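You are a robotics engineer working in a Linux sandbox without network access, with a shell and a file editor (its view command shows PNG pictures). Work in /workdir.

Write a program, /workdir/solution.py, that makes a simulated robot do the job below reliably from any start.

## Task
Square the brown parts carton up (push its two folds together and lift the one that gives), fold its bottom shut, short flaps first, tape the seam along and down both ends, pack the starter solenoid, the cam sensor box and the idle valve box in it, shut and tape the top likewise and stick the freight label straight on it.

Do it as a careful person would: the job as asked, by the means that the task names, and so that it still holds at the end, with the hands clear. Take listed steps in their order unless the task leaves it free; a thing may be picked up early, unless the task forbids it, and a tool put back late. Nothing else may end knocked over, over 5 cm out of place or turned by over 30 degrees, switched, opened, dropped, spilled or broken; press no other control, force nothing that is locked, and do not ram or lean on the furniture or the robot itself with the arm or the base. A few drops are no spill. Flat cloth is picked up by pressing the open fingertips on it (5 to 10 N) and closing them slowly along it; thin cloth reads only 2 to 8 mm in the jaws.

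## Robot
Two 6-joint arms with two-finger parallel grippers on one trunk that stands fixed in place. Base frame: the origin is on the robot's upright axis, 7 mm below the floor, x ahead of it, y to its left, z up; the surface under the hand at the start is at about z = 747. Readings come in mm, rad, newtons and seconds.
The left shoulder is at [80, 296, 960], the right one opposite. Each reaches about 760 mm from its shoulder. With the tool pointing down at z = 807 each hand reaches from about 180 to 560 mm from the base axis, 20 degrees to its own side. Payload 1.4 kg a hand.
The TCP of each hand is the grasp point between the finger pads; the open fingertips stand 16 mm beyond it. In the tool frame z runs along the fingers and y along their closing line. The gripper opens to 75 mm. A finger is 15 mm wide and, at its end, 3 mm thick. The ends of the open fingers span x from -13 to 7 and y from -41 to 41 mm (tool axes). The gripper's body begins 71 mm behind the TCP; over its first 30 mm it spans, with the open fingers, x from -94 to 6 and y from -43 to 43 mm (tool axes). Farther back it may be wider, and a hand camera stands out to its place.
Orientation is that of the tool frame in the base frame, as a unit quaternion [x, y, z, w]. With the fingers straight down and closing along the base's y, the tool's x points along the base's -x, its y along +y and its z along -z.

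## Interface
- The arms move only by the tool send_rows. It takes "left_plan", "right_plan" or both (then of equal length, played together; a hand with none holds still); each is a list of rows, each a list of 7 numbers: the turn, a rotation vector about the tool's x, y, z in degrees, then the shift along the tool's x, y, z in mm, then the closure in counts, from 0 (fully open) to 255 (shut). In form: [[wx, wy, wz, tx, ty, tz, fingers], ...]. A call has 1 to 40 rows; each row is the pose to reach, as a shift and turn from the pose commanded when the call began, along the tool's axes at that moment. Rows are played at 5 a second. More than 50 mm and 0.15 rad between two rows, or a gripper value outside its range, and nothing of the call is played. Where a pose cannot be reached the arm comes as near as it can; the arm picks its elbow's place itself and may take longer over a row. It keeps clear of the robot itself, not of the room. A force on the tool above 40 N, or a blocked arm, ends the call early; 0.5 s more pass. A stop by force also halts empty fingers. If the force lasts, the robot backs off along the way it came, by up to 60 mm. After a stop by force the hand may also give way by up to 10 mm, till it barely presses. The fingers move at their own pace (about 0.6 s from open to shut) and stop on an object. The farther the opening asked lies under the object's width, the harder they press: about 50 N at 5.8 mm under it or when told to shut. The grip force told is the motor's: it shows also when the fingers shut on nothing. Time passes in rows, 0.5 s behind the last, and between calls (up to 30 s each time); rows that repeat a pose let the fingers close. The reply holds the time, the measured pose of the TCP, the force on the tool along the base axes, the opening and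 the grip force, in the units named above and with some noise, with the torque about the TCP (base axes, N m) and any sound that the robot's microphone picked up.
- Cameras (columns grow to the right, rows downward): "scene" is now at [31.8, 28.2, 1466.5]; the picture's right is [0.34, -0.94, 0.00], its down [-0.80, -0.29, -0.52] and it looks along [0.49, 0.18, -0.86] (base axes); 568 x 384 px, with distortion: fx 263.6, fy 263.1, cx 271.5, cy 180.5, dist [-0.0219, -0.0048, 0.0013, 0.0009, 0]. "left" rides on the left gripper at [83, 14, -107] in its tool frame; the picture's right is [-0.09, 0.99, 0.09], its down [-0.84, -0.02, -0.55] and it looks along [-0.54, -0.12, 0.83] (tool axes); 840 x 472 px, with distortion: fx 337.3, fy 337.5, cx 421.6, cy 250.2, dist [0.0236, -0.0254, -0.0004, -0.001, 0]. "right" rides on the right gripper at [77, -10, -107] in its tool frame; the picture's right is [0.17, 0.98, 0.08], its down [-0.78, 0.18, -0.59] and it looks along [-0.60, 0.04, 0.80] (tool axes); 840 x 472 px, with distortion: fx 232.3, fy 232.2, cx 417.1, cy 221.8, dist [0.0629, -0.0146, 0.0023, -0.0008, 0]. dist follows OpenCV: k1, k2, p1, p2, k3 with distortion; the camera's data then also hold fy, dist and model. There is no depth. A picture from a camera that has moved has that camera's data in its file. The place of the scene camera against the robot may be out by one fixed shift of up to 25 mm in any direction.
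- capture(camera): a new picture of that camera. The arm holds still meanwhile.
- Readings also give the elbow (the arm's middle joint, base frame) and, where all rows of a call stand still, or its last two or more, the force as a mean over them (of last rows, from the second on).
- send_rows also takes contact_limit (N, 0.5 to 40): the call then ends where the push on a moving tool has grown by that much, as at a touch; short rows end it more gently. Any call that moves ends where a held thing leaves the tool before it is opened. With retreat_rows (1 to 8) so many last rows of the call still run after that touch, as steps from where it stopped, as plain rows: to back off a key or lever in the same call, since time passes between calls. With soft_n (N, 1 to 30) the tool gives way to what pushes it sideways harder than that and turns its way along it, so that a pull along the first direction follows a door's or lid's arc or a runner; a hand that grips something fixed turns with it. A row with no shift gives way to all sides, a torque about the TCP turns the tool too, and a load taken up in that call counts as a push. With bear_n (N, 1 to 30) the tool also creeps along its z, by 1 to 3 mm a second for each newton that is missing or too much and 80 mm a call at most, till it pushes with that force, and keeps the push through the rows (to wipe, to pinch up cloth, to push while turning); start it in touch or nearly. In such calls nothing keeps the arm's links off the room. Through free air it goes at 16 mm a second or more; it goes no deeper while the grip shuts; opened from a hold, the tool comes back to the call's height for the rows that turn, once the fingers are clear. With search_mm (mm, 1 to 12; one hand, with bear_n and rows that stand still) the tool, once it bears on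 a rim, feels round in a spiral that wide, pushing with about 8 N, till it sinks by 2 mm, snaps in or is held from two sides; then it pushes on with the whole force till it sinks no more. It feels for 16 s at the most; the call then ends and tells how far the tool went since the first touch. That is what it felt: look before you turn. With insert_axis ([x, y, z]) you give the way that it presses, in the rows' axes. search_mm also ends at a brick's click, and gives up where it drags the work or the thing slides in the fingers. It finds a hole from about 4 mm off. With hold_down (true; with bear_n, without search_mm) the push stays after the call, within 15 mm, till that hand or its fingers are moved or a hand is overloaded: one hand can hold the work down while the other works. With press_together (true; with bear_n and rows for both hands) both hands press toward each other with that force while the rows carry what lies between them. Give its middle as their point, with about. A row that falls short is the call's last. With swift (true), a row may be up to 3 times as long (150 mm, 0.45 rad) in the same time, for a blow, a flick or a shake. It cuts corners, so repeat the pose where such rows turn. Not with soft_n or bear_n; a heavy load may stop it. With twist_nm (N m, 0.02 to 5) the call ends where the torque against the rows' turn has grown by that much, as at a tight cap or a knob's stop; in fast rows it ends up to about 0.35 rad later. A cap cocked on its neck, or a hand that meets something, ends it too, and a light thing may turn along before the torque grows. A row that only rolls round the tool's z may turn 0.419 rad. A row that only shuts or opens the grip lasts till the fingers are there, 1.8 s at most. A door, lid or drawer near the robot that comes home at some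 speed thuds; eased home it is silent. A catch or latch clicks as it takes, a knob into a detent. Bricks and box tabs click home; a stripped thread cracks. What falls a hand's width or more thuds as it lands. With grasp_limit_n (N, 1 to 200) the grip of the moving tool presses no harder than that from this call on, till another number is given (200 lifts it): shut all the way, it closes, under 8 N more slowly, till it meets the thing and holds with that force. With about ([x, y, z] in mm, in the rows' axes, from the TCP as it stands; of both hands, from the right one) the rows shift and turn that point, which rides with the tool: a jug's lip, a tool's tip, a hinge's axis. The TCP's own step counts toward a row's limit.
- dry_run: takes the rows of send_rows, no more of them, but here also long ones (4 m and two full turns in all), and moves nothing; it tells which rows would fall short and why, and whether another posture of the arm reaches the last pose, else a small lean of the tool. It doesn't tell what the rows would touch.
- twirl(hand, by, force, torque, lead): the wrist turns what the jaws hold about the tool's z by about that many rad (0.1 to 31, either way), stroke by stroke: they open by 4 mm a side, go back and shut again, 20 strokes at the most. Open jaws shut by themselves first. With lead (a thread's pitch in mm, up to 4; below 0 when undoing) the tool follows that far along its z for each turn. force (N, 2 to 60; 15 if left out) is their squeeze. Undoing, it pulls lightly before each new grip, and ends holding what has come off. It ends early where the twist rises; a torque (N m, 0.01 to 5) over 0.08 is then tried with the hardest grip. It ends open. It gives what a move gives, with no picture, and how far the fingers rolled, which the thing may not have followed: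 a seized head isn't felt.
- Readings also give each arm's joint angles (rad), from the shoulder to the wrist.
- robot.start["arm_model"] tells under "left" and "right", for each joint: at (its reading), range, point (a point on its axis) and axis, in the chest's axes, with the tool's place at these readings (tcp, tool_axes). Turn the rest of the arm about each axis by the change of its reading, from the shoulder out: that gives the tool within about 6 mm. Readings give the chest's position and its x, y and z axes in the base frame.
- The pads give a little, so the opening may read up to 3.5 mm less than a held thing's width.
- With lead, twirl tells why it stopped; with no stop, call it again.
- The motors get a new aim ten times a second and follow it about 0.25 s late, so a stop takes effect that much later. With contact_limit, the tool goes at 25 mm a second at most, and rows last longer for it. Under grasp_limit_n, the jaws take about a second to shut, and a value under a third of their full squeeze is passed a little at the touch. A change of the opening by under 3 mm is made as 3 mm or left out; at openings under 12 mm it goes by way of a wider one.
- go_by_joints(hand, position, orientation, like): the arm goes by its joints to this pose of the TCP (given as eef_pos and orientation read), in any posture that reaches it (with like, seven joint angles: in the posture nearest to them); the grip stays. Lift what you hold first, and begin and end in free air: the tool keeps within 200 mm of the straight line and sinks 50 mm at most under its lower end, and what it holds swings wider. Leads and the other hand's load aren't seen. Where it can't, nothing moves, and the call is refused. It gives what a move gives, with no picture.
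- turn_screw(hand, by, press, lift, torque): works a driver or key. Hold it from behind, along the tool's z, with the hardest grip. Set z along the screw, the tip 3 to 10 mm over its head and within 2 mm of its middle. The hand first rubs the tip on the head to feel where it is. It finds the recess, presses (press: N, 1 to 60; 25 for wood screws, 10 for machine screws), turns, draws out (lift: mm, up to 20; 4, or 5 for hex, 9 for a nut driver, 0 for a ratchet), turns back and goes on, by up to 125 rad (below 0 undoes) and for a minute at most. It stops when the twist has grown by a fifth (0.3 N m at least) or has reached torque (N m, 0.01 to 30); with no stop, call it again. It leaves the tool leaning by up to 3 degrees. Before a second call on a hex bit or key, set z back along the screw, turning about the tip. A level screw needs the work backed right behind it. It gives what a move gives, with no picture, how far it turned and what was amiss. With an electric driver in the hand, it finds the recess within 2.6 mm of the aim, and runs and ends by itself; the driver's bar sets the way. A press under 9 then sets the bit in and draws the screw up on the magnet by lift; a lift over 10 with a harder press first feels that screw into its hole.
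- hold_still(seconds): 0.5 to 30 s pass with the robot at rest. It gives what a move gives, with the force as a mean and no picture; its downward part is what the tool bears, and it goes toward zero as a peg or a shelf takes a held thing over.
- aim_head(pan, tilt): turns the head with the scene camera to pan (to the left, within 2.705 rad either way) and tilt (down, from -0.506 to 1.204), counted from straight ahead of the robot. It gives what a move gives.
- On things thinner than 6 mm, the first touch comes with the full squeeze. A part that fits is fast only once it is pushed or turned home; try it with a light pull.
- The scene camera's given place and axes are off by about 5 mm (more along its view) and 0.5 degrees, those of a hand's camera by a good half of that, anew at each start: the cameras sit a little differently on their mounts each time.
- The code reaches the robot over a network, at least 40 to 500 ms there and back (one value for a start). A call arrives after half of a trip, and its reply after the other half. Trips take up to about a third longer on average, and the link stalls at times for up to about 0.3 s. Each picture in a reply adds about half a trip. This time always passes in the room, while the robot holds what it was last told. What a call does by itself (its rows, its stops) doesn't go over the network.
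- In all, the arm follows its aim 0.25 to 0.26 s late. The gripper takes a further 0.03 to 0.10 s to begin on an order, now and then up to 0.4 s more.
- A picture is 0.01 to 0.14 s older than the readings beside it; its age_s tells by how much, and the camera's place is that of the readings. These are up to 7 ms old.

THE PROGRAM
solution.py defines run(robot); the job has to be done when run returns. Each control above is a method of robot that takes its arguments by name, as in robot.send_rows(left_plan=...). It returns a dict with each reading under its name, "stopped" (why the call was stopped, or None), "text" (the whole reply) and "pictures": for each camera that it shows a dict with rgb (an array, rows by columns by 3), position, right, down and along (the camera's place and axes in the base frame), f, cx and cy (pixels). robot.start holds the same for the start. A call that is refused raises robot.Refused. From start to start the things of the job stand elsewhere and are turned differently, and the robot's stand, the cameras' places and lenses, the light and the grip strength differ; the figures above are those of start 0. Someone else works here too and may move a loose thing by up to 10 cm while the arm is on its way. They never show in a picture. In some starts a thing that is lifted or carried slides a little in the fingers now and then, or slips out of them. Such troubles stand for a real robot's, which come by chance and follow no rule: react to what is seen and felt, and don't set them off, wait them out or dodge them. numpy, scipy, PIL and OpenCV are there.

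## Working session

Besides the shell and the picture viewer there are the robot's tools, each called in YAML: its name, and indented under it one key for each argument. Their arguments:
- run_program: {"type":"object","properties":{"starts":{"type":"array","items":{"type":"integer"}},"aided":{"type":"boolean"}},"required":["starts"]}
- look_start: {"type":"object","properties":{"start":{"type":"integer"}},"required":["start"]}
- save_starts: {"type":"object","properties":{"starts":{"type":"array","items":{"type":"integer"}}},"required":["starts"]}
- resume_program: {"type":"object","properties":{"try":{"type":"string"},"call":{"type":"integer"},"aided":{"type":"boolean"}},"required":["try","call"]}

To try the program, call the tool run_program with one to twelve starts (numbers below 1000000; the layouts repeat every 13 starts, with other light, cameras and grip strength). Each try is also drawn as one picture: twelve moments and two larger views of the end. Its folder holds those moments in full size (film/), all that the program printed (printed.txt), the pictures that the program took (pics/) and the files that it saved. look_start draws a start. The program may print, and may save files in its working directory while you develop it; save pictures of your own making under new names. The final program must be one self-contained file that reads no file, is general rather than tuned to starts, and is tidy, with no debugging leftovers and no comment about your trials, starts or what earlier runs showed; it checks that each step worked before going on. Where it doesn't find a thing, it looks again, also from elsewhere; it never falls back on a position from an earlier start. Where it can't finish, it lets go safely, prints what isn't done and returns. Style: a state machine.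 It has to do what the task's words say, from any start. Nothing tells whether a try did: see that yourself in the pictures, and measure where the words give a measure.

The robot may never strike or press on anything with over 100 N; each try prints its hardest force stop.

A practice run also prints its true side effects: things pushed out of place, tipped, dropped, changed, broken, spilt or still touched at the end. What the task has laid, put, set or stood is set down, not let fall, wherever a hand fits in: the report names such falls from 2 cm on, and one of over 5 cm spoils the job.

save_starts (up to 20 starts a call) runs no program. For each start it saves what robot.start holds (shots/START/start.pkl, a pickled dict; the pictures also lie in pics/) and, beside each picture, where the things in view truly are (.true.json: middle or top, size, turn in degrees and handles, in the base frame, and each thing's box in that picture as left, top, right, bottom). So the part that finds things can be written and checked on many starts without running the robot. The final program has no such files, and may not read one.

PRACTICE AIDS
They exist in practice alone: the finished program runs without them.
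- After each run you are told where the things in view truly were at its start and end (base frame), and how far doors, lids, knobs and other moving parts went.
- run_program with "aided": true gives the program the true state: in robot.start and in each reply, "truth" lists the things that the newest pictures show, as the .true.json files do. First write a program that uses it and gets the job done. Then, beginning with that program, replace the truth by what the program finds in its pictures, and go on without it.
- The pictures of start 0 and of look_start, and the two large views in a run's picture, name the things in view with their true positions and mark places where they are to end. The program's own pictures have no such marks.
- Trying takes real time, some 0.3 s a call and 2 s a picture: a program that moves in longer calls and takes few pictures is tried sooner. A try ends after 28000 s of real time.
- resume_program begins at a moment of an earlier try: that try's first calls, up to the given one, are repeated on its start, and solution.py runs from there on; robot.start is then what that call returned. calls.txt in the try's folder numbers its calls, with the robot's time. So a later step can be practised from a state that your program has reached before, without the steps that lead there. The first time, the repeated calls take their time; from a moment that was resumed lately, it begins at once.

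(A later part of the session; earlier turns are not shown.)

```bash
cd /workdir && cat src/tape.py src/turn.py src/pack.py
```

```text
END, OVER = LENGTH / 2 + 2 + ROLLER_RADIUS, ROLLER_RADIUS
WALL_PUSH, SEAM_PUSH = 5.0, 8.5
# Places that a stroke passes: the roller along and over the seam, and the handle's lean.
FIRST_HALF = ((-165, -48, 12), (-END, -48, 12), (-END, 30, 20), (-108, OVER, 35), (-45, OVER, 35))
SECOND_HALF = ((85, OVER, 45), (END, 26, 54), (END, -10, 54), (END, -60, 54), (160, -50, 50), (175, 60, 45))


def gun_grasp(along, tilt, face):
    """The tool's pose in the gun's axes; with face 1 the hand's camera is on the roller's side."""
    return pose([along, -16, 0], rot(Y, -tilt) @ frame(-UP, -face * Y))


TAPING_GRASP = gun_grasp(-28, 8, 1)


def gun_grasp_for(rig, gun, places):
    """The best grasp that takes the gun from the bench at all these places, and the room that it leaves."""
    choices = [(along, tilt, face) for along in (-32, -45, -58, -71) for tilt in range(-30, 46, 15) for face in (-1, 1)]
    G = np.array([gun_grasp(*choice) for choice in choices])
    ways = np.stack([pose(lift * UP) @ P @ G for P in places for lift in (0, 60)], 1)
    own = box_gap(moved(G, hand_balls(45)), gun.boxes(np.eye(4))[1:])
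    spare = np.minimum(leeway(rig, "right", ways, ("gun", "arm", "bench"), 50), np.minimum(2.5 * own, 22))
    best = np.argmax(spare + [0.05 * along - 0.05 * abs(tilt) for along, tilt, _ in choices])
    return G[best], spare[best]


def taping_grasp_room(rig, P):
    ways = np.array([[P @ TAPING_GRASP, pose(70 * UP) @ P @ TAPING_GRASP]])
    return leeway(rig, "right", ways, ("gun", "arm", "bench"), 55)[0]


def gun_stand(rig, gun):
    """A pose near the gun's own in which it lies ready to be gripped for taping."""
    def at(x, y, yaw):
        return pose([x, y, gun.P[2, 3]], rot(UP, yaw))

    def rooms(place):
        yield taping_grasp_room(rig, at(*place))
        yield on_bench(rig, *place[:2]) - 30
        yield min(footing(rig, gun.boxes(blend(gun.P, at(*place), s)), ("gun",)) for s in (0.4, 0.7, 1))
        yield gun_grasp_for(rig, gun, [gun.P, blend(gun.P, at(*place), 0.5), at(*place)])[1]

    places = places_round(vec(430, -510, 48), range(-120, 91, 30), range(-60, 61, 30), range(-24, 17, 8))
    return at(*roomiest(places, rooms, 14)[0])


def lift_gun(rig, gun, G):
    travel(rig, "right", pose(60 * UP) @ gun.P @ G, closure(55), rest=3)
    gun.confirm(rig, "right")
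    rig.move(speed=80, rest=2, right=[pose(40 * UP) @ gun.P @ G, gun.P @ G])
    rig.grip(right=SHUT)
    if not 16 < rig.opening("right") < 28:
        raise Failed("the fingers missed the tape gun's handle")
    hold_gun(rig, G)
    gun.lift(rig)


def hold_gun(rig, G):
    rig.arms["right"].take(moved(inv(G), Gun.balls), GUN_WEIGHT, apply(inv(G), GUN_MIDDLE))


def grasp_seen(rig, gun, G):
    """How the gun really sits in the hand, by the hub of its roll in the hand's camera."""
    view = rig.look("right")
    held = rig.tool("right") @ inv(G)
    shades = against_bench(view, rig.table, *held[:2, 3], 300)
    likely = np.where(hidden_by_arms(rig, view), np.nan, gun.paint(shades)).astype(np.float32)

    def slid(x):
        return pose(G[:3, 3] + x[:3], rot(Y, x[3])) @ pose(-G[:3, 3])

    x, share = fit_outline([(view, likely)], lambda x: gun.shape(held @ slid(x), 1.0)[:1], np.zeros(4), (8, 2, 2, 2.5),
                           (30, 16, 8, 4, 2.5))
    return inv(slid(x)) @ G if share > 0.5 else G


def lay_gun(rig, gun, P, G):
    rig.move(speed=80, rest=2, right=P @ G)
    rig.arms["right"].take()
    gun.lay(rig, P)
    rig.grip(right=closure(55))
    rig.move(right=pose(60 * UP) @ P @ G)


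def move_gun(rig, gun, goal):
    """Moves the gun on the bench as far toward the goal as one grip allows."""
    for share in (1, 0.6, 0.35):
        G, room = gun_grasp_for(rig, gun, [blend(gun.P, goal, s * share) for s in (0, 0.5, 1)])
        if room > 4:
            break
    else:
        raise Failed("the tape gun is out of reach")
    goal = blend(gun.P, goal, share)
    lift_gun(rig, gun, G)
    rig.move(right=[pose(15 * UP) @ P @ G for P in (gun.P, goal)])
    lay_gun(rig, gun, goal, G)


def seam(carton):
    """Axes on the middle of the upper face, x along the seam toward the left."""
    along = carton.K[:3, 0] * np.sign(carton.K[1, 0])
    return pose(carton.K[:3, 3] + (HEIGHT / 2 + 2) * UP, rot(UP, heading(along)))


def gun_at(S, along, up, lean):
    """The gun's pose with its roller at a place in the seam's axes S and its handle leaning."""
    R = rot(Y, lean) @ np.column_stack([-UP, -X, Y])
    return S @ pose(vec(along, 0, up) - R @ ROLLER, R)


def taping_arm(rig, S, G, places):
    """The balls of the right arm and the gun at these places of a stroke, and its joints' least margin."""
    q, margin = rig.arms["right"].joints(np.array([gun_at(S, *place) @ G for place in places]))
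    return arm_balls(rig.arms["right"], q, np.vstack([hand_balls(22), moved(inv(G), Gun.balls)])), margin.min()


def flap_hold(S, along, up, tilt=52.0):
    """The left hand astride the seam, its fingers' sloped edges on both long flaps."""
    return S @ tip_at(vec(along, 0, up), rot(Y, tilt) @ frame(-UP, -Y), TIP)


def steadying(rig, S, G):
    """Where the left fingertips best hold the carton down while the last end is taped, and the room that leaves."""
    left, swept = rig.arms["left"], taping_arm(rig, S, G, SECOND_HALF)[0]
    R = attitudes(-UP, 62, 15, 30)
    tools = np.concatenate([tip_at(apply(S, [a, b, 0]), R, TIP) for a in (-50, -20, 10) for b in (-62, -50)])
    q, margin = left.joints(tools)
    margin = np.minimum(margin, rig.margin("left", pose(35 * UP) @ tools) + 0.05)
    spare = np.minimum(100 * margin, 4 * (moved(tools, behind_tips()) @ vec(0, 0, 1, -1) - S[2, 3]).min(1) + 12)
    good = spare > 0
    spare[good] = np.minimum(spare[good], ball_gap(arm_balls(left, q[good], hand_balls(0)), swept.reshape(-1, 4)))
    off_middle = np.linalg.norm((tools @ np.r_[TIP, 1])[:, :3] - S[:3, 3], axis=1)
    best = np.argmax(np.minimum(spare, 25) - 0.2 * off_middle)
    return tools[best], spare[best]


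def stroke_rooms(rig, S, G):
    """The rooms that the arms have while they tape the seam S with the gun gripped at G."""
    swept, margin = taping_arm(rig, S, G, FIRST_HALF + SECOND_HALF)
    yield 100 * margin
    yield box_gap(swept, [box for name, boxes in rig.room.items() if name not in ("carton", "gun") for box in boxes]).min()
    holds = np.array([flap_hold(S, *place) for place in ((45, 3, 34), (45, 0), (100, 3), (155, 70), (45, 85))])
    yield leeway(rig, "left", holds[None], ("carton", "gun", "arm"), 50)[0]
    holding = arm_balls(rig.arms["left"], rig.arms["left"].joints(holds)[0], hand_balls(50))
    yield ball_gap(holding[[0, 0, 1, 1, 2]], swept[:5]).min() - 15
    yield steadying(rig, S, G)[1] - 5


def taping_rooms(rig, carton, end):
    yield footing(rig, carton.boxes())
    yield from stroke_rooms(rig, seam(carton), TAPING_GRASP)
    for side in LONG_SIDES:
        if carton.flaps(end)[side] < 15:
            yield bend_plan(rig, carton, end, side)[0] + 3


def taping_place(rig, carton, end):
    places = places_round(vec(498, -105, 143), range(-60, 41, 20), range(-60, 61, 20), range(-14, 15, 7))
    place, _ = roomiest(places, lambda place: taping_rooms(rig, carton.at(carton.placed(*place)), end), 15)
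    return carton.placed(*place)


class Stroke:
    """One strip of tape: up the far end, along the seam S and down the near end, the gun gripped at G."""

    def __init__(self, rig, gun, S):
        self.rig, self.gun, self.S, self.G = rig, gun, S, TAPING_GRASP
        self.hold = None

    def check_grasp(self):
        self.G = grasp_seen(self.rig, self.gun, self.G)
        hold_gun(self.rig, self.G)

    def roller(self):
        return apply(inv(self.S) @ self.rig.tool("right") @ inv(self.G), ROLLER)

    def key(self, along, up, lean, ahead=0.0, down=0.0):
        A = gun_at(self.S, along, up, lean)
        return pushing(A @ self.G, ahead * self.S[:3, 0] - down * UP, apply(A, ROLLER))

    def press(self, T, down, ahead=0.0):
        return pushing(T, ahead * self.S[:3, 0] - down * UP, apply(T, TIP))

    def go(self, *keys):
        """Moves the roller while the left hand, if it holds the carton, pushes back. True if tape was heard to run."""
        ways = {"right": [self.key(*key) for key in keys]}
        if self.hold is not None:
            ways["left"] = [self.press(self.hold, 17, -0.9 * (*key, 0)[3]) for key in keys]
        self.rig.move(speed=70, rest=2, **ways)
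        return "rip" in self.rig.heard

    def settle(self, along, up, lean):
        """Brings the roller to a place in free air against the joints' friction; gives the place to ask for."""
        asked = vec(along, 0, up)
        for _ in range(3):
            miss = (vec(along, 0, up) - self.roller()) * [1, 0, 1]
            if np.abs(miss).max() < 2.5:
                break
            asked += np.clip(miss, -8, 8)
            self.go((asked[0], asked[2], lean))
        return asked[0], asked[2]

    def shut_flaps(self):
        rig = self.rig
        reach_for_carton(rig, "right", self.key(*FIRST_HALF[0])[0], SHUT)
        travel(rig, "left", flap_hold(self.S, 45, 85), OPEN, rest=0)
        for up, width, force in ((45, 75, 2), (25, 64, 8), (0, 50, 15)):
            self.hold = flap_hold(self.S, 45, up)
            rig.move(speed=70, grips={"left": closure(width)}, left=self.press(self.hold, force))

    def up_the_far_end(self):
        self.hold = flap_hold(self.S, 45, 3, 34)
        self.check_grasp()
        self.go(FIRST_HALF[0])
        if not self.go((-END, -48, 12), (-END, -48, 12, WALL_PUSH)):
            raise Failed("the tape does not stick to the far end")
        self.go((-END, -25, 12, WALL_PUSH))
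        for up in (0, 8):
            if self.go((-END, up, 12, WALL_PUSH)):
                break
        wall = self.roller()[0] - 2
        self.S = self.S @ pose((wall + END) * X)
        self.go((-END - 5, up, 12))
        self.hold = flap_hold(self.S, 45, 0)
        self.go((-END - 5, 32, 22), (-109, 30, 35))

    def along_the_seam(self):
        rig = self.rig
        for edge in (-108, -104, -100):
            along, _ = self.settle(edge, 26, 35)
            if self.go((along, OVER + 4, 35), (along, OVER, 35, 0, 5.5)) and self.roller()[2] > 5:
                break
            self.go((-END - 8, 0, 30), (-END - 5, 32, 30), (edge + 4, 30, 35))
        else:
            raise Failed("the roller finds no hold on the seam")
        self.go((along + 6, OVER, 35, 0.5, SEAM_PUSH), (-75, OVER, 35, 1, SEAM_PUSH))
        self.hold = None
        rig.move(speed=80, right=self.key(-45, OVER, 35, 1, SEAM_PUSH),
                 left=[self.press(flap_hold(self.S, *place), force) for *place, force in ((100, 3, 10), (130, 12, 0), (155, 70, 0))])
        park(rig, "left")
        self.go((85, OVER, 45, 1, SEAM_PUSH))

    def down_the_near_end(self):
        rig = self.rig
        T, _ = steadying(rig, self.S, self.G)
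        travel(rig, "left", pose(35 * UP) @ T, SHUT)
        rig.move(speed=100, left=[T, self.press(T, 15)])
        self.hold = T
        asked = 85
        for edge in (106, 110):
            asked += edge - self.roller()[0]
            if self.go((asked, OVER, 50, 1, 6.5)) and self.roller()[0] > 102:
                break
        self.go((108, OVER + 4, 50), (110, 28, 52), (END + 9, 26, 54), (END + 7, -6, 54))
        for edge in (-7, -12, -17):
            _, up = self.settle(END + 6, edge, 54)
            if self.go((END, up, 54), (END, up, 54, -WALL_PUSH)) and self.roller()[2] < 0:
                break
            self.go((END + 8, up, 54))
        self.go((END, -58, 54, -WALL_PUSH))
        self.go((END, -58, 54), *SECOND_HALF[-2:])
        cut, self.hold = "snap" in rig.heard, None
        rig.move(left=[T, pose(35 * UP) @ T])
        park(rig, "left")
        if not cut:
            raise Failed("the tape was not heard to part at the near end")


def tape(rig, carton, gun, end):
    """Takes the gun, shuts the long flaps, lays one strip and puts the gun down again."""
    stroke = Stroke(rig, gun, seam(carton))
    lift_gun(rig, gun, stroke.G)
    rig.move(rest=3, right=pose(70 * UP) @ gun.P @ stroke.G)
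    stroke.check_grasp()
    stroke.shut_flaps()
    stroke.up_the_far_end()
    carton.square, carton.flaps(end)[:] = 90.0, 90
    carton.become(rig, carton)
    stroke.along_the_seam()
    stroke.down_the_near_end()
    travel(rig, "right", pose(50 * UP) @ gun.P @ stroke.G)
    lay_gun(rig, gun, gun.P, stroke.G)
def clamp_way(rig, hand, Ks, rolls, point):
    """Tool poses that keep the fingertips at a point of a long wall while the carton rolls through the poses Ks.

    The fingers stay nearly level, as they hold best so, and may slant anew at each step: dynamic programming finds
    the series that leaves the arm most room. Gives that room, too."""
    out = SIDE[hand] * np.sign(Ks[0][1, 1]) * Y
    faces = np.array([pose(apply(K, point + (WIDTH / 2 + CARD + 2) * out), rot(UP, heading(K[:3, :3] @ out))) for K in Ks])
    faces = np.concatenate([faces[:1] @ pose(18 * X), faces, faces[-1:] @ pose(18 * X)])
    rolls = SIDE[hand] * np.r_[rolls[0], rolls, rolls[-1]]
    R = attitudes(-X, 33, 8, 15).reshape(-1, 24, 3, 3)
    R = R[np.abs(R[:, 0, 2, 2]) < 0.22]
    change = np.linalg.norm(R[:, None, 0, :, 2] - R[:, 0, :, 2], axis=2)
    change = np.where(change > 0.2, 1e9, 0.1 * change ** 2)
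    R = np.swapaxes(R, 0, 1)[:, None] @ rot(UP, -rolls)[:, None]
    tools = faces[:, None] @ tip_at(np.zeros(3), R, TIP)
    spare = leeway(rig, hand, tools.reshape(-1, 1, 4, 4), ("carton", "arm"), 0.0).reshape(tools.shape[:3])
    cost = np.exp(-np.clip(spare, -30, 25) / 5) + 0.01 * R[..., 0, 2]
    total, before = cost[:, 0], []
    for k in range(1, len(rolls)):
        steps = total[:, None] + change
        before.append(steps.argmin(2))
        total = steps.min(2) + cost[:, k]
    start, last = np.unravel_index(total.argmin(), total.shape)
    path = [last]
    for came_from in before[::-1]:
        path.insert(0, came_from[start, path[0]])
    steps = np.arange(len(rolls))
    return tools[start, steps, path], spare[start, steps, path].min()


def roll_plan(rig, carton, angle, x, y, yaw):
    """How the carton is raised, rolled about its cross axis and set down at x, y: its poses, the hands', their room."""
    corners = np.concatenate([apply(T, CORNERS * size) for T, size in carton.boxes(np.eye(4))])
    axis, Ks = carton.K[:3, 1] * np.sign(carton.K[1, 1]), []
    point = vec(0, 0, -30) - 8 * np.sign(angle) * np.cross(axis, UP) @ carton.K[:3, :3]
    shares = np.r_[0, np.linspace(0, 1, 1 + abs(angle) // 18), 1]
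    for k, share in enumerate(shares):
        R = rot(UP, share * (yaw + 90 - heading(axis))) @ rot(axis, share * angle) @ carton.K[:3, :3]
        place = carton.K[:2, 3] + share * (vec(x, y) - carton.K[:2, 3])
        Ks.append(pose([*place, rig.table + 14 * (0 < k < len(shares) - 1) - (corners @ R[2]).min()], R))
    found = {h: clamp_way(rig, h, Ks, 0.9 * angle * shares, point) for h in HANDS}
    return Ks, {h: way for h, (way, _) in found.items()}, min(room for _, room in found.values())


def roll_over(rig, carton, Ks, ways, force=6.0):
    """Takes the carton between the fingertips and leads it through the poses Ks."""
    travel(rig, "left", ways["left"][0], SHUT, rest=0)
    reach_for_carton(rig, "right", ways["right"][0], SHUT)
    keys = {h: [pushing(T, -force * SIDE[h] * np.sign(K[1, 1]) * K[:3, 1] + 1.3 * (0 < k < len(Ks) - 1) * UP, apply(T, TIP))
                for k, (T, K) in enumerate(zip(ways[h][1:], Ks))] for h in HANDS}
    rig.move(speed=70, **{h: [ways[h][1], keys[h][0]] for h in HANDS})
    rig.move(speed=110, **{h: keys[h][1:] for h in HANDS})
    rig.move(speed=50, **{h: list(ways[h][-2:]) for h in HANDS})
    carton.become(rig, carton.at(Ks[-1]))
def pick_room(rig, part, P, G):
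    """The room that each grasp leaves at the part's place P, and which way round the part is best taken for it."""
    rooms = [leeway(rig, "left", np.stack([T @ G, pose(50 * UP) @ T @ G], 1), (part.name, "arm", "bench"), 75)
             for T in (P, P @ turn(UP, 180))]
    return np.max(rooms, 0), P @ turn(UP, 180 * np.argmax(rooms, 0))


def way_in(rig, carton, part, packed, takes):
    """A grasp that `takes` allows, the tool's poses from the part's seat up out of the carton, and their least room.

    The first two parts lie side by side at the far end, the last one before them. A beam search finds the way."""
    floor = pose([*carton.K[:2, 3], rig.table + 2 * CARD], rot(UP, heading(-np.sign(carton.K[0, 0]) * carton.K[:3, 0])))
    half, chance = part.size / 2, np.random.default_rng(0)
    boxes = carton_boxes(carton.K, (None,) * 4, carton.top) + [box for other in packed for box in other.boxes()]
    hand, load = hand_balls(part.size[1] + 8), part.balls() - [0, 0, 0, 3]

    def room(P, G):
        gap = box_gap(np.concatenate([moved(P @ G, hand), moved(P, load)], 1), boxes)
        return 6 + np.minimum(np.minimum(3 * gap, 150 * rig.margin("left", P @ G)), 45)

    low, high = (((-60, 34, 0, -26, 0), (-42, 48, 12, 0, 18)),
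                 ((-60, -44, 0, -26, -18), (-42, -24, 26, 4, 4)),
                 ((94 - half[0], -20, -6, 6, -4), (110 - half[0], 20, 14, 32, 16)))[len(packed)]
    u, v, along, tilt, lean = chance.uniform(low, high, (3000, 5)).T
    G = part.grasp(along, -tilt)
    P = floor @ pose(np.column_stack([u, v, half[2] * cosd(lean) + half[1] * np.abs(sind(lean))]),
                     rot(UP, chance.uniform(-5, 5, len(u))) @ rot(X, lean))
    least = room(P, G)
    keep = np.argsort(-least)[:200]
    ways, G, least = P[keep, None], G[keep], np.minimum(least[keep], takes(G[keep]))
    cost = np.exp(-least / 6)
    for _ in range(14):
        keep = np.repeat(np.argsort(cost)[:25], 40)
        last, step = ways[keep, -1], chance.uniform(-1, 1, (len(keep), 5))
        P = pose(last[:, :3, 3] + step[:, :3] * [7, 5, 0] + 13.5 * UP,
                 rot(X, 4 * step[:, 2]) @ rot(Y, 5 * step[:, 3]) @ rot(UP, 2 * step[:, 4]) @ last[:, :3, :3])
        now, ahead = room(P, G[keep]), room(pose(25 * UP) @ P, G[keep])
        ways, G, least = np.concatenate([ways[keep], P[:, None]], 1), G[keep], np.minimum(least[keep], now)
        cost = cost[keep] + np.exp(-now / 6) + 0.1 * np.exp(-ahead / 12) + 0.003 * (step ** 2).sum(1)
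    best = np.argmin(cost)
    return G[best], ways[best] @ G[best], least[best]
```

```bash
cd /workdir && cat dev/pack.py dev/e37.py dev/top.py dev/label.py dev/e44.py dev/e45.py
```

```text
class Part:
    """A thing to pack: its middle P (x along it), its size, the squeeze it takes and about what it weighs."""

    def __init__(self, name, size, squeeze, weight, bite):
        self.name, self.size, self.squeeze, self.weight, self.bite = name, vec(*size), squeeze, weight, bite
        self.P = None

    def boxes(self):
        return [(self.P, self.size)]

    def balls(self):
        return outline_balls([(np.eye(4), self.size)], 0.0)

    def grasp(self, along, tilt):
        return pose(np.multiply.outer(along, X) + (self.size[2] / 2 - self.bite) * UP, rot(Y, tilt) @ frame(-UP, -Y))


def pick_room(rig, part, P, G):
    """The room that each grasp leaves at the part's place P, and which way round the part is best taken for it."""
    rooms = [leeway(rig, "left", np.stack([T @ G, pose(50 * UP) @ T @ G], 1), (part.name, "arm", "bench"), 75)
             for T in (P, P @ turn(UP, 180))]
    return np.max(rooms, 0), P @ turn(UP, 180 * np.argmax(rooms, 0))


def way_in(rig, carton, part, packed, takes):
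    """A grasp that `takes` allows, the tool's poses from the part's seat up out of the carton, and their least room.

    The first two parts lie side by side at the far end, the last one before them. A beam search finds the way."""
    floor = pose([*carton.K[:2, 3], rig.table + 2 * CARD], rot(UP, heading(-np.sign(carton.K[0, 0]) * carton.K[:3, 0])))
    half, chance = part.size / 2, np.random.default_rng(0)
    boxes = carton_boxes(carton.K, (None,) * 4, carton.top) + [box for other in packed for box in other.boxes()]
    hand, load = hand_balls(part.size[1] + 8), part.balls() - [0, 0, 0, 3]

    def room(P, G):
        gap = box_gap(np.concatenate([moved(P @ G, hand), moved(P, load)], 1), boxes)
        return 6 + np.minimum(np.minimum(3 * gap, 150 * rig.margin("left", P @ G)), 45)

    low, high = (((-60, 34, 0, -26, 0), (-42, 48, 12, 0, 18)),
                 ((-60, -44, 0, -26, -18), (-42, -24, 26, 4, 4)),
                 ((94 - half[0], -20, -6, 6, -4), (110 - half[0], 20, 14, 32, 16)))[len(packed)]
    u, v, along, tilt, lean = chance.uniform(low, high, (3000, 5)).T
    G = part.grasp(along, -tilt)
    P = floor @ pose(np.column_stack([u, v, half[2] * cosd(lean) + half[1] * np.abs(sind(lean))]),
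                     rot(UP, chance.uniform(-5, 5, len(u))) @ rot(X, lean))
    least = room(P, G)
    keep = np.argsort(-least)[:200]
    ways, G, least = P[keep, None], G[keep], np.minimum(least[keep], takes(G[keep]))
    cost = np.exp(-least / 6)
    for _ in range(14):
        keep = np.repeat(np.argsort(cost)[:25], 40)
        last, step = ways[keep, -1], chance.uniform(-1, 1, (len(keep), 5))
        P = pose(last[:, :3, 3] + step[:, :3] * [7, 5, 0] + 13.5 * UP,
                 rot(X, 4 * step[:, 2]) @ rot(Y, 5 * step[:, 3]) @ rot(UP, 2 * step[:, 4]) @ last[:, :3, :3])
        now, ahead = room(P, G[keep]), room(pose(25 * UP) @ P, G[keep])
        ways, G, least = np.concatenate([ways[keep], P[:, None]], 1), G[keep], np.minimum(least[keep], now)
        cost = cost[keep] + np.exp(-now / 6) + 0.1 * np.exp(-ahead / 12) + 0.003 * (step ** 2).sum(1)
    best = np.argmin(cost); log('way', I(room(ways[best], G[best])), I(apply(inv(floor), ways[best, 0, :3, 3])), ((ways[best] @ G[best])[[0, -1], :3, 2]).ravel())
    return G[best], ways[best] @ G[best], least[best]


def pick_up(rig, part, P, G):
    """Grips the part, which lies at P, and lifts it. False if it is not in the jaws then."""
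    rig.move(speed=80, rest=2, left=P @ G)
    rig.grip(rows=7, options={"grasp_limit_n": part.squeeze}, left=SHUT); state(rig, 'gripped', ['left'])
    rig.arms["left"].take(moved(inv(G), part.balls()), part.weight, apply(inv(G), np.zeros(3)))
    rig.room[part.name] = []
    rig.move(speed=100, rest=3, left=pose(60 * UP) @ P @ G); state(rig, 'lifted', ['left']); snap(rig, 'held', 'left')
    return abs(rig.opening("left") - part.size[1]) < 10


def let_go(rig, part):
    rig.arms["left"].take()
    rig.move(speed=60, rest=2, left=pushing(rig.aim("left"), -0.5 * UP)); state(rig, 'down', ['left']); snap(rig, 'in')
    rig.grip(rows=3, options={"grasp_limit_n": 200}, left=closure(rig.opening("left") + 11))
def mkparts(): return [Part('idle valve box',(75,55,50),12,1.5,13),Part('cam sensor box',(100,45,40),12,1.2,11),Part('starter solenoid',(98,46,46),30,4,18)]
def main(robot):
    rig,c,tints,m=back(robot); packed=[]
    for p in mkparts():
        t=rig.robot.truth[p.name]; p.size=vec(*t['size']); p.size[1]-=4*(p.weight>3); p.P=pose([t['centre'][0]+14,t['centre'][1]-3,rig.table+p.size[2]/2],rot(UP,t['yaw']))
        G,way,room=way_in(rig,c,p,packed,lambda G:pick_room(rig,p,p.P,G)[0]); way=list(way); P=pick_room(rig,p,p.P,G[None])[1][0]; log(p.name,round(room))
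        if room<0: return
        travel(rig,'left',pose(70*UP)@P@G,OPEN,rest=3); snap(rig,'over','left')
        if not pick_up(rig,p,P,G) and not hasattr(robot,'T'): return
        travel(rig,'left',way[-1]); rig.move(speed=70,rest=2,left=way[-2::-1]); state(rig,'in',['left'])
        let_go(rig,p); rig.move(speed=90,left=way[1:]); T=way[0]@inv(G); p.P=pose([*T[:2,3],rig.table+7+p.size[2]/2],rot(UP,heading(T[:3,0]))); packed.append(p)
        park(rig); relook(rig,c,tints)
    ck('packed',rig,c,tints,**{k:m[k] for k in 'ABG'})
RIDGE = vec(-53, 0, -27)


def sliding(K, goal, weight):
    """The force and the moment that it takes to slide a carton of that weight from K toward the goal."""
    twist = np.r_[(goal - K)[:2, 3], 75 * math.radians(wrap(heading(goal[:3, 0]) - heading(K[:3, 0])))]
    twist *= 0.25 * weight / max(np.linalg.norm(twist), 8)
    return vec(*twist[:2], 0), 0.075 * twist[2] * UP


def tow(rig, carton, goal, tints, weight=10.0):
    """Slides the packed, open carton by an unfolded long flap, as far toward the goal as one grip allows."""
    G, room = flap_pinches(carton, -1, [side for side in (1, 3) if carton.top[side] < 15])
    back, best = pose(-45 * UP), (0,)
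    for share in (1, 0.7, 0.45, 0.25):
        Ks = np.array([blend(carton.K, goal, s) for s in np.linspace(0, share, 5)])
        ways = np.concatenate([(Ks[0] @ G @ back)[:, None], Ks[None] @ G[:, None], (Ks[-1] @ G @ back)[:, None]], 1)
        for hand in HANDS:
            spare = np.minimum(np.minimum(leeway(rig, hand, ways, ("carton", "arm"), 40), 3 * room), 25)
            spare *= share * (1 - np.abs(G[:, 0, 3]) / 250)
            best = max(best, (spare.max(), hand, G[np.argmax(spare)], Ks[-1]), key=lambda b: b[0])
    if not best[0]:
        raise Failed("no long flap of the carton is within reach")
    _, hand, G, goal = best; log('tow', hand, round(best[0]), I(G[:3, 3]), G[:3, 2], I(goal[:2, 3]), round(heading(goal[:3, 0])))
    travel(rig, hand, carton.K @ G @ back, closure(40))
    rig.move(speed=80, **{hand: carton.K @ G})
    rig.grip(**{hand: SHUT})
    force, moment = sliding(carton.K, goal, weight)
    keys = [pushing(K @ G, force, K[:3, 3]) for K in (blend(carton.K, goal, s) for s in np.linspace(0, 1, 5))]
    rig.move(speed=80, rest=2, **{hand: [(T, load + np.r_[0, 0, 0, moment]) for T, load in keys]}); rig.look(); state(rig, 'towed', [hand])
    rig.move(speed=80, **{hand: rig.tool(hand)})
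    rig.grip(**{hand: closure(40)})
    rig.move(**{hand: rig.aim(hand) @ back})
    carton.K = goal
    rig.room["carton"] = carton.boxes()
    park(rig, hand)


def push_down(rig, carton, end, side):
    """Pushes a bent flap down with the shut fingertips: a long one till it is shut, a short one on to the parts."""
    H, start = hinge(carton.K, side, end), carton.flaps(end)[side]
    fold, reach, press = ((114, 56, 4), (89, 62, 6.5))[side % 2]
    angles, direction = np.r_[start - 24, np.linspace(start, fold, 6)], unit(-UP - 0.3 * H[:3, 0])
    tips = pose([apply(H @ turn(Y, -a), [2, 0, reach]) for a in angles])
    ways = tips[None] @ tip_at(np.zeros(3), attitudes(direction, 40, 10, 20), TIP)[:, None]
    own = np.min([box_gap(moved(ways[:, k], behind_tips()), carton.folded(end, side, max(a, start)).boxes())
                  for k, a in enumerate(angles)], 0)
    hand, way = handiest(rig, ways, 0.0, np.minimum(3 * own + 6, 25), "a flap is out of reach", 5 * ways[:, 0, :3, 2] @ direction)
    travel(rig, hand, pose(40 * UP) @ way[0], SHUT, rest=0)
    rig.move(speed=70, rest=2, **{hand: [pushing(T, -np.interp(a - start, (0, 30), (0, press)) * UP) for T, a in zip(way, angles)]}); rig.look(hand); state(rig, 'push', [hand])
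    rig.move(speed=90, **{hand: [way[-1], way[-3], pose(60 * UP) @ way[-5]]})
    carton.flaps(end)[side] = rest_angle(fold)
    rig.room["carton"] = carton.boxes()
    park(rig, hand)


def latch_plan(rig, carton, side, holder):
    """How one hand lays its fingers' ridge on both short top flaps while the other folds a long flap over them."""
    H, folder = hinge(carton.K, side, -1), OTHER[holder]
    holds = np.array([H @ tip_at(vec(-82 - across, 0, -12), rot(UP, way + yaw) @ rot(X, lean) @ rot(Y, 47) @ frame(-UP, Y), RIDGE)
                      for way in (90, -90) for yaw in range(-24, 25, 12) for lean in range(-30, 31, 10) for across in (10, 22, 34)])
    holds = np.stack([pose(lift * UP) @ holds for lift in (90, 45, 0)], 1)
    flaps = carton_boxes(carton.K, (None,) * 4, [None if s % 2 == 0 else 35 * (s == side) for s in range(4)])
    held = np.minimum(leeway(rig, holder, holds, ("carton", "arm"), 0), 3 * box_gap(moved(holds, hand_balls(0)), flaps).min(1) + 6)
    ways, own = crease_ways(carton, -1, side, (0, 18, 35, 50, 64))
    folded = np.minimum(leeway(rig, folder, ways, ("carton", "arm"), 14), 3 * own)
    a, b = np.argsort(-held)[:15], np.argsort(-folded)[:40]
    holding = arm_balls(rig.arms[holder], rig.arms[holder].joints(holds[a])[0], hand_balls(0)).reshape(len(a), 1, -1, 4)
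    folding = arm_balls(rig.arms[folder], rig.arms[folder].joints(ways[b, 3])[0], hand_balls(3))
    room = np.minimum(np.minimum(held[a, None], folded[b]), ball_gap(holding, folding[None]) - 15)
    i, j = np.unravel_index(room.argmax(), room.shape)
    return room.max(), side, holder, holds[a[i]], ways[b[j]]


def latch(rig, carton):
    """Catches both short top flaps under a long one. Gives that flap's side."""
    pressed = Carton(carton.K, carton.square, carton.bottom, (100, 0, 100, 0))
    room, side, holder, holds, way = max((latch_plan(rig, pressed, s, h) for s in (1, 3) for h in HANDS), key=lambda plan: plan[0])
    if room <= 0:
        raise Failed("the hands have no room to hold the top flaps")
    folder, back = OTHER[holder], pose(-45 * UP); log('latch', room, side, holder)
    travel(rig, folder, way[0] @ back, closure(40))
    rig.move(speed=80, **{folder: way[0]})
    rig.grip(**{folder: SHUT})
    travel(rig, holder, holds[0], SHUT, rest=0)

    def rep(tag):
        snap(rig, 'l'); state(rig, tag)
    rig.move(speed=70, rest=2, **{holder: [holds[1], pushing(holds[2], -4 * UP, apply(holds[2], RIDGE))]}); rep('held')
    keys = [pushing(T, -press * UP, carton.K[:3, 3]) for T, press in zip(way[1:], (0, 1, 2, 3, 3))]
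    rig.move(speed=80, rest=2, **{folder: keys[:3]}); rep('half')
    rig.move(speed=90, **{holder: list(holds[::-1])})
    park(rig, holder); rep('left')
    rig.move(speed=80, rest=2, **{folder: keys[3:]}); rep('full')
    rig.move(speed=120, **{folder: [way[4], way[3]]})
    rig.grip(**{folder: closure(20)})
    rig.move(**{folder: rig.aim(folder) @ back})
    carton.top[:] = np.where(np.arange(4) == side, rest_angle(64), (86, 0, 86, 0))
    rig.room["carton"] = carton.boxes()
    park(rig)
    return side
LABEL, FEEDER, OVERHANG = vec(114, 76, 0.4), vec(118, 120, 75), 24.0
LABEL_PITCHES = (10, 20, 30, 40, 50)


def feeder_boxes(L):
    """The feeder under a label that lies at L, with x pointing from its free end to the feeder."""
    return [(L @ pose([OVERHANG + (FEEDER[0] - LABEL[0]) / 2, 0, -1 - FEEDER[2] / 2]), FEEDER)]


def label_end(L, pitch):
    """The axes of the label's free third when that is bent up."""
    return L @ pose(-LABEL[0] / 6 * X) @ turn(Y, pitch)


def label_rooms(rig, hand, L, G, widths):
    """For each pinch G of the label at L, the pitch that leaves most room, and that room."""
    rooms = []
    for pitch, width in zip(LABEL_PITCHES, widths):
        E = label_end(L, pitch)
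        ways = np.stack([E @ pose(-35 * X) @ G, E @ G, pose(60 * UP) @ E @ G], 1)
        own = box_gap(moved(E @ G, hand_balls(width)), rig.room["feeder"] + rig.room["carton"])
        arm = box_gap(arm_balls(rig.arms[hand], rig.arms[hand].joints(E @ G)[0], BODY_BALLS), rig.room["feeder"] + rig.room["carton"])
        rooms.append(np.minimum(np.minimum(leeway(rig, hand, ways, ("arm", "feeder", "carton"), width), 20),
                                np.minimum(4 * own, 1.5 * arm)) - 0.12 * abs(pitch - 22))
    return np.array(LABEL_PITCHES)[np.argmax(rooms, 0)], np.max(rooms, 0)


def label_plan(rig, carton, L):
    """The hand, its pinch, the label's place on the carton and the pitches to take and to lay it with."""
    S = seam(rig, carton, -1)
    G = np.array([tip_at(vec(-22, -22 * sind(yaw), 0), rot(UP, yaw) @ frame(X, face * UP), TIP)
                  for yaw in range(-90, 91, 10) for face in (1, -1)])
    plans = []
    for hand in HANDS:
        take, first = label_rooms(rig, hand, L, G, np.minimum(24 + 76 * sind(LABEL_PITCHES), 75))
        for place in (S @ pose(aside * Y) @ turn(UP, way) for aside in (36, -36) for way in (0, 180)):
            lay, second = label_rooms(rig, hand, place, G, [4] * 5)
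            k = np.argmax(np.minimum(first, second) + 0.1 * (first + second))
            plans.append((min(first[k], second[k]), hand, G[k], place, take[k], lay[k]))
    return max(plans, key=lambda plan: plan[0])


def dabbing(rig, hand, points, beside):
    """Tool poses that put the shut fingertips on those points of the carton's top, clear of the balls `beside`."""
    R = attitudes(-UP, 60, 12, 20)
    ways = pose(points)[None] @ tip_at(np.zeros(3), R, TIP)[:, None]
    room = 4 * (moved(ways[:, 0], behind_tips()) @ vec(0, 0, 1, -1) - points[0][2]).min(1) + 12
    arm = rig.arms[hand]
    room = np.minimum(room, ball_gap(arm_balls(arm, arm.joints(ways[:, 0])[0], hand_balls(0)), beside) - 12)
    return handiest(rig, ways, 0.0, np.minimum(room, 22), "the label is out of reach", -10 * R[:, 2, 2], [hand])[1]
def main(robot):
    rig,c,tints,m=back(robot); keep={k:m[k] for k in 'ABG'}
    L=pose([561,136,rig.table+76],rot(UP,21)); rig.room['label feeder']=[]; rig.room['feeder']=feeder_boxes(L)
    r,h,G,P,a,b=label_plan(rig,c,L); o=OTHER[h]; log(r,h,a,b)
    def rep(tag,cam='scene'):
        snap(rig,'w' if cam=='scene' else 'v',cam); t=rig.robot.truth['freight label']; state(rig,(tag,rig.heard,t['centre'],t['yaw'],t['tilt']),[h])
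    E=label_end(L,a)
    travel(rig,h,E@pose(-35*X)@G,closure(24+76*sind(a)),rest=0)
    rig.move(speed=50,rest=2,**{h:E@G}); rep('at',h)
    rig.grip(**{h:SHUT})
    rig.move(speed=60,**{h:pose(100*UP)@E@G}); rep('up')
    E=label_end(P,b); arm=rig.arms[h]; arm.take(moved(inv(G),outline_balls([(turn(Y,18)@pose(38*X),(76,76,4))])))
    travel(rig,h,pose(90*UP)@E@G); arm.take(); rep('over'); ck('over',rig,c,tints,P=P,E=E,GL=G,**keep)
    W=dabbing(rig,o,apply(P,[[30,0,0]]+[[x,y,0] for x in (38,0,-38) for y in (-18,18)]),arm_balls(arm,arm.joints(E@G)[0],hand_balls(10)))
    ahead=P[:3,0]
    rig.move(speed=50,rest=2,**{h:pose(60*UP+20*ahead)@E@G}); rep('60')
    rig.move(speed=40,rest=2,**{h:pose(30*UP+8*ahead)@E@G}); rep('30')
    rig.move(speed=40,rest=2,**{h:E@G}); rep('0'); snap(rig,'v',h)
    travel(rig,o,pose(40*UP)@W[0],SHUT); snap(rig,'v',o)
    rig.move(speed=70,rest=3,**{o:[W[0],pushing(W[0],-8*UP)]}); rep('pressed',o)
    rig.grip(**{h:closure(14)}); rep('open',o)
    rig.move(speed=40,**{h:[pose(-30*ahead)@E@G,pose(-45*ahead+40*UP)@E@G]}); rep('off',o)
    park(rig,h)
    rig.move(speed=90,**{o:[W[0],pose(25*UP)@W[0]]+[k for T in W[1:] for k in (pose(25*UP)@T,T,pushing(T,-8*UP),pushing(T,-8*UP),T,pose(25*UP)@T)]}); rep('dabbed',o)
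    park(rig); rep('end'); relook(rig,c,tints); ck('labelled',rig,c,tints,P=P,**keep)
def main(robot):
    rig,c,tints,m=back(robot); keep={k:m[k] for k in 'ABG'}; P,E,G=m['P'],m['E'],m['GL']; h,o='right','left'
    def rep(tag,cam='left'):
        snap(rig,'w' if cam=='scene' else 'v',cam); t=rig.robot.truth['freight label']; state(rig,(tag,rig.heard,t['centre'],t['yaw'],t['tilt']),[h])
    T=viewpose(rig,o,P[:3,3]+20*UP,340,vec(-.6,-1,-.4),floor=860); log(leeway(rig,o,T[None,None]))
    travel(rig,o,T,OPEN); rep('over')
    ahead=P[:3,0]
    rig.move(speed=50,rest=2,**{h:pose(60*UP+24*ahead)@E@G})
    rig.move(speed=40,rest=2,**{h:pose(30*UP+8*ahead)@E@G}); rep('30')
    rig.move(speed=40,rest=2,**{h:E@G}); rep('0')
    rig.grip(**{h:closure(14)}); rep('open')
    rig.move(speed=40,**{h:[pose(-30*ahead)@E@G]}); rep('off')
    rig.move(speed=40,**{h:[pose(-45*ahead+40*UP)@E@G]}); rep('off')
    park(rig,o)
    W=dabbing(rig,h,apply(P,[[x,y,0] for x in (38,0,-38) for y in (-18,18)]),vec(0,0,0,0)[None])
    travel(rig,h,pose(40*UP)@W[0],SHUT)
    rig.move(speed=90,**{h:[k for T in W for k in (pose(25*UP)@T,T,pushing(T,-8*UP),pushing(T,-8*UP),T,pose(25*UP)@T)]}); rep('dabbed',h)
    park(rig); rep('end','scene'); relook(rig,c,tints); ck('labelled',rig,c,tints,P=P,**keep)
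```

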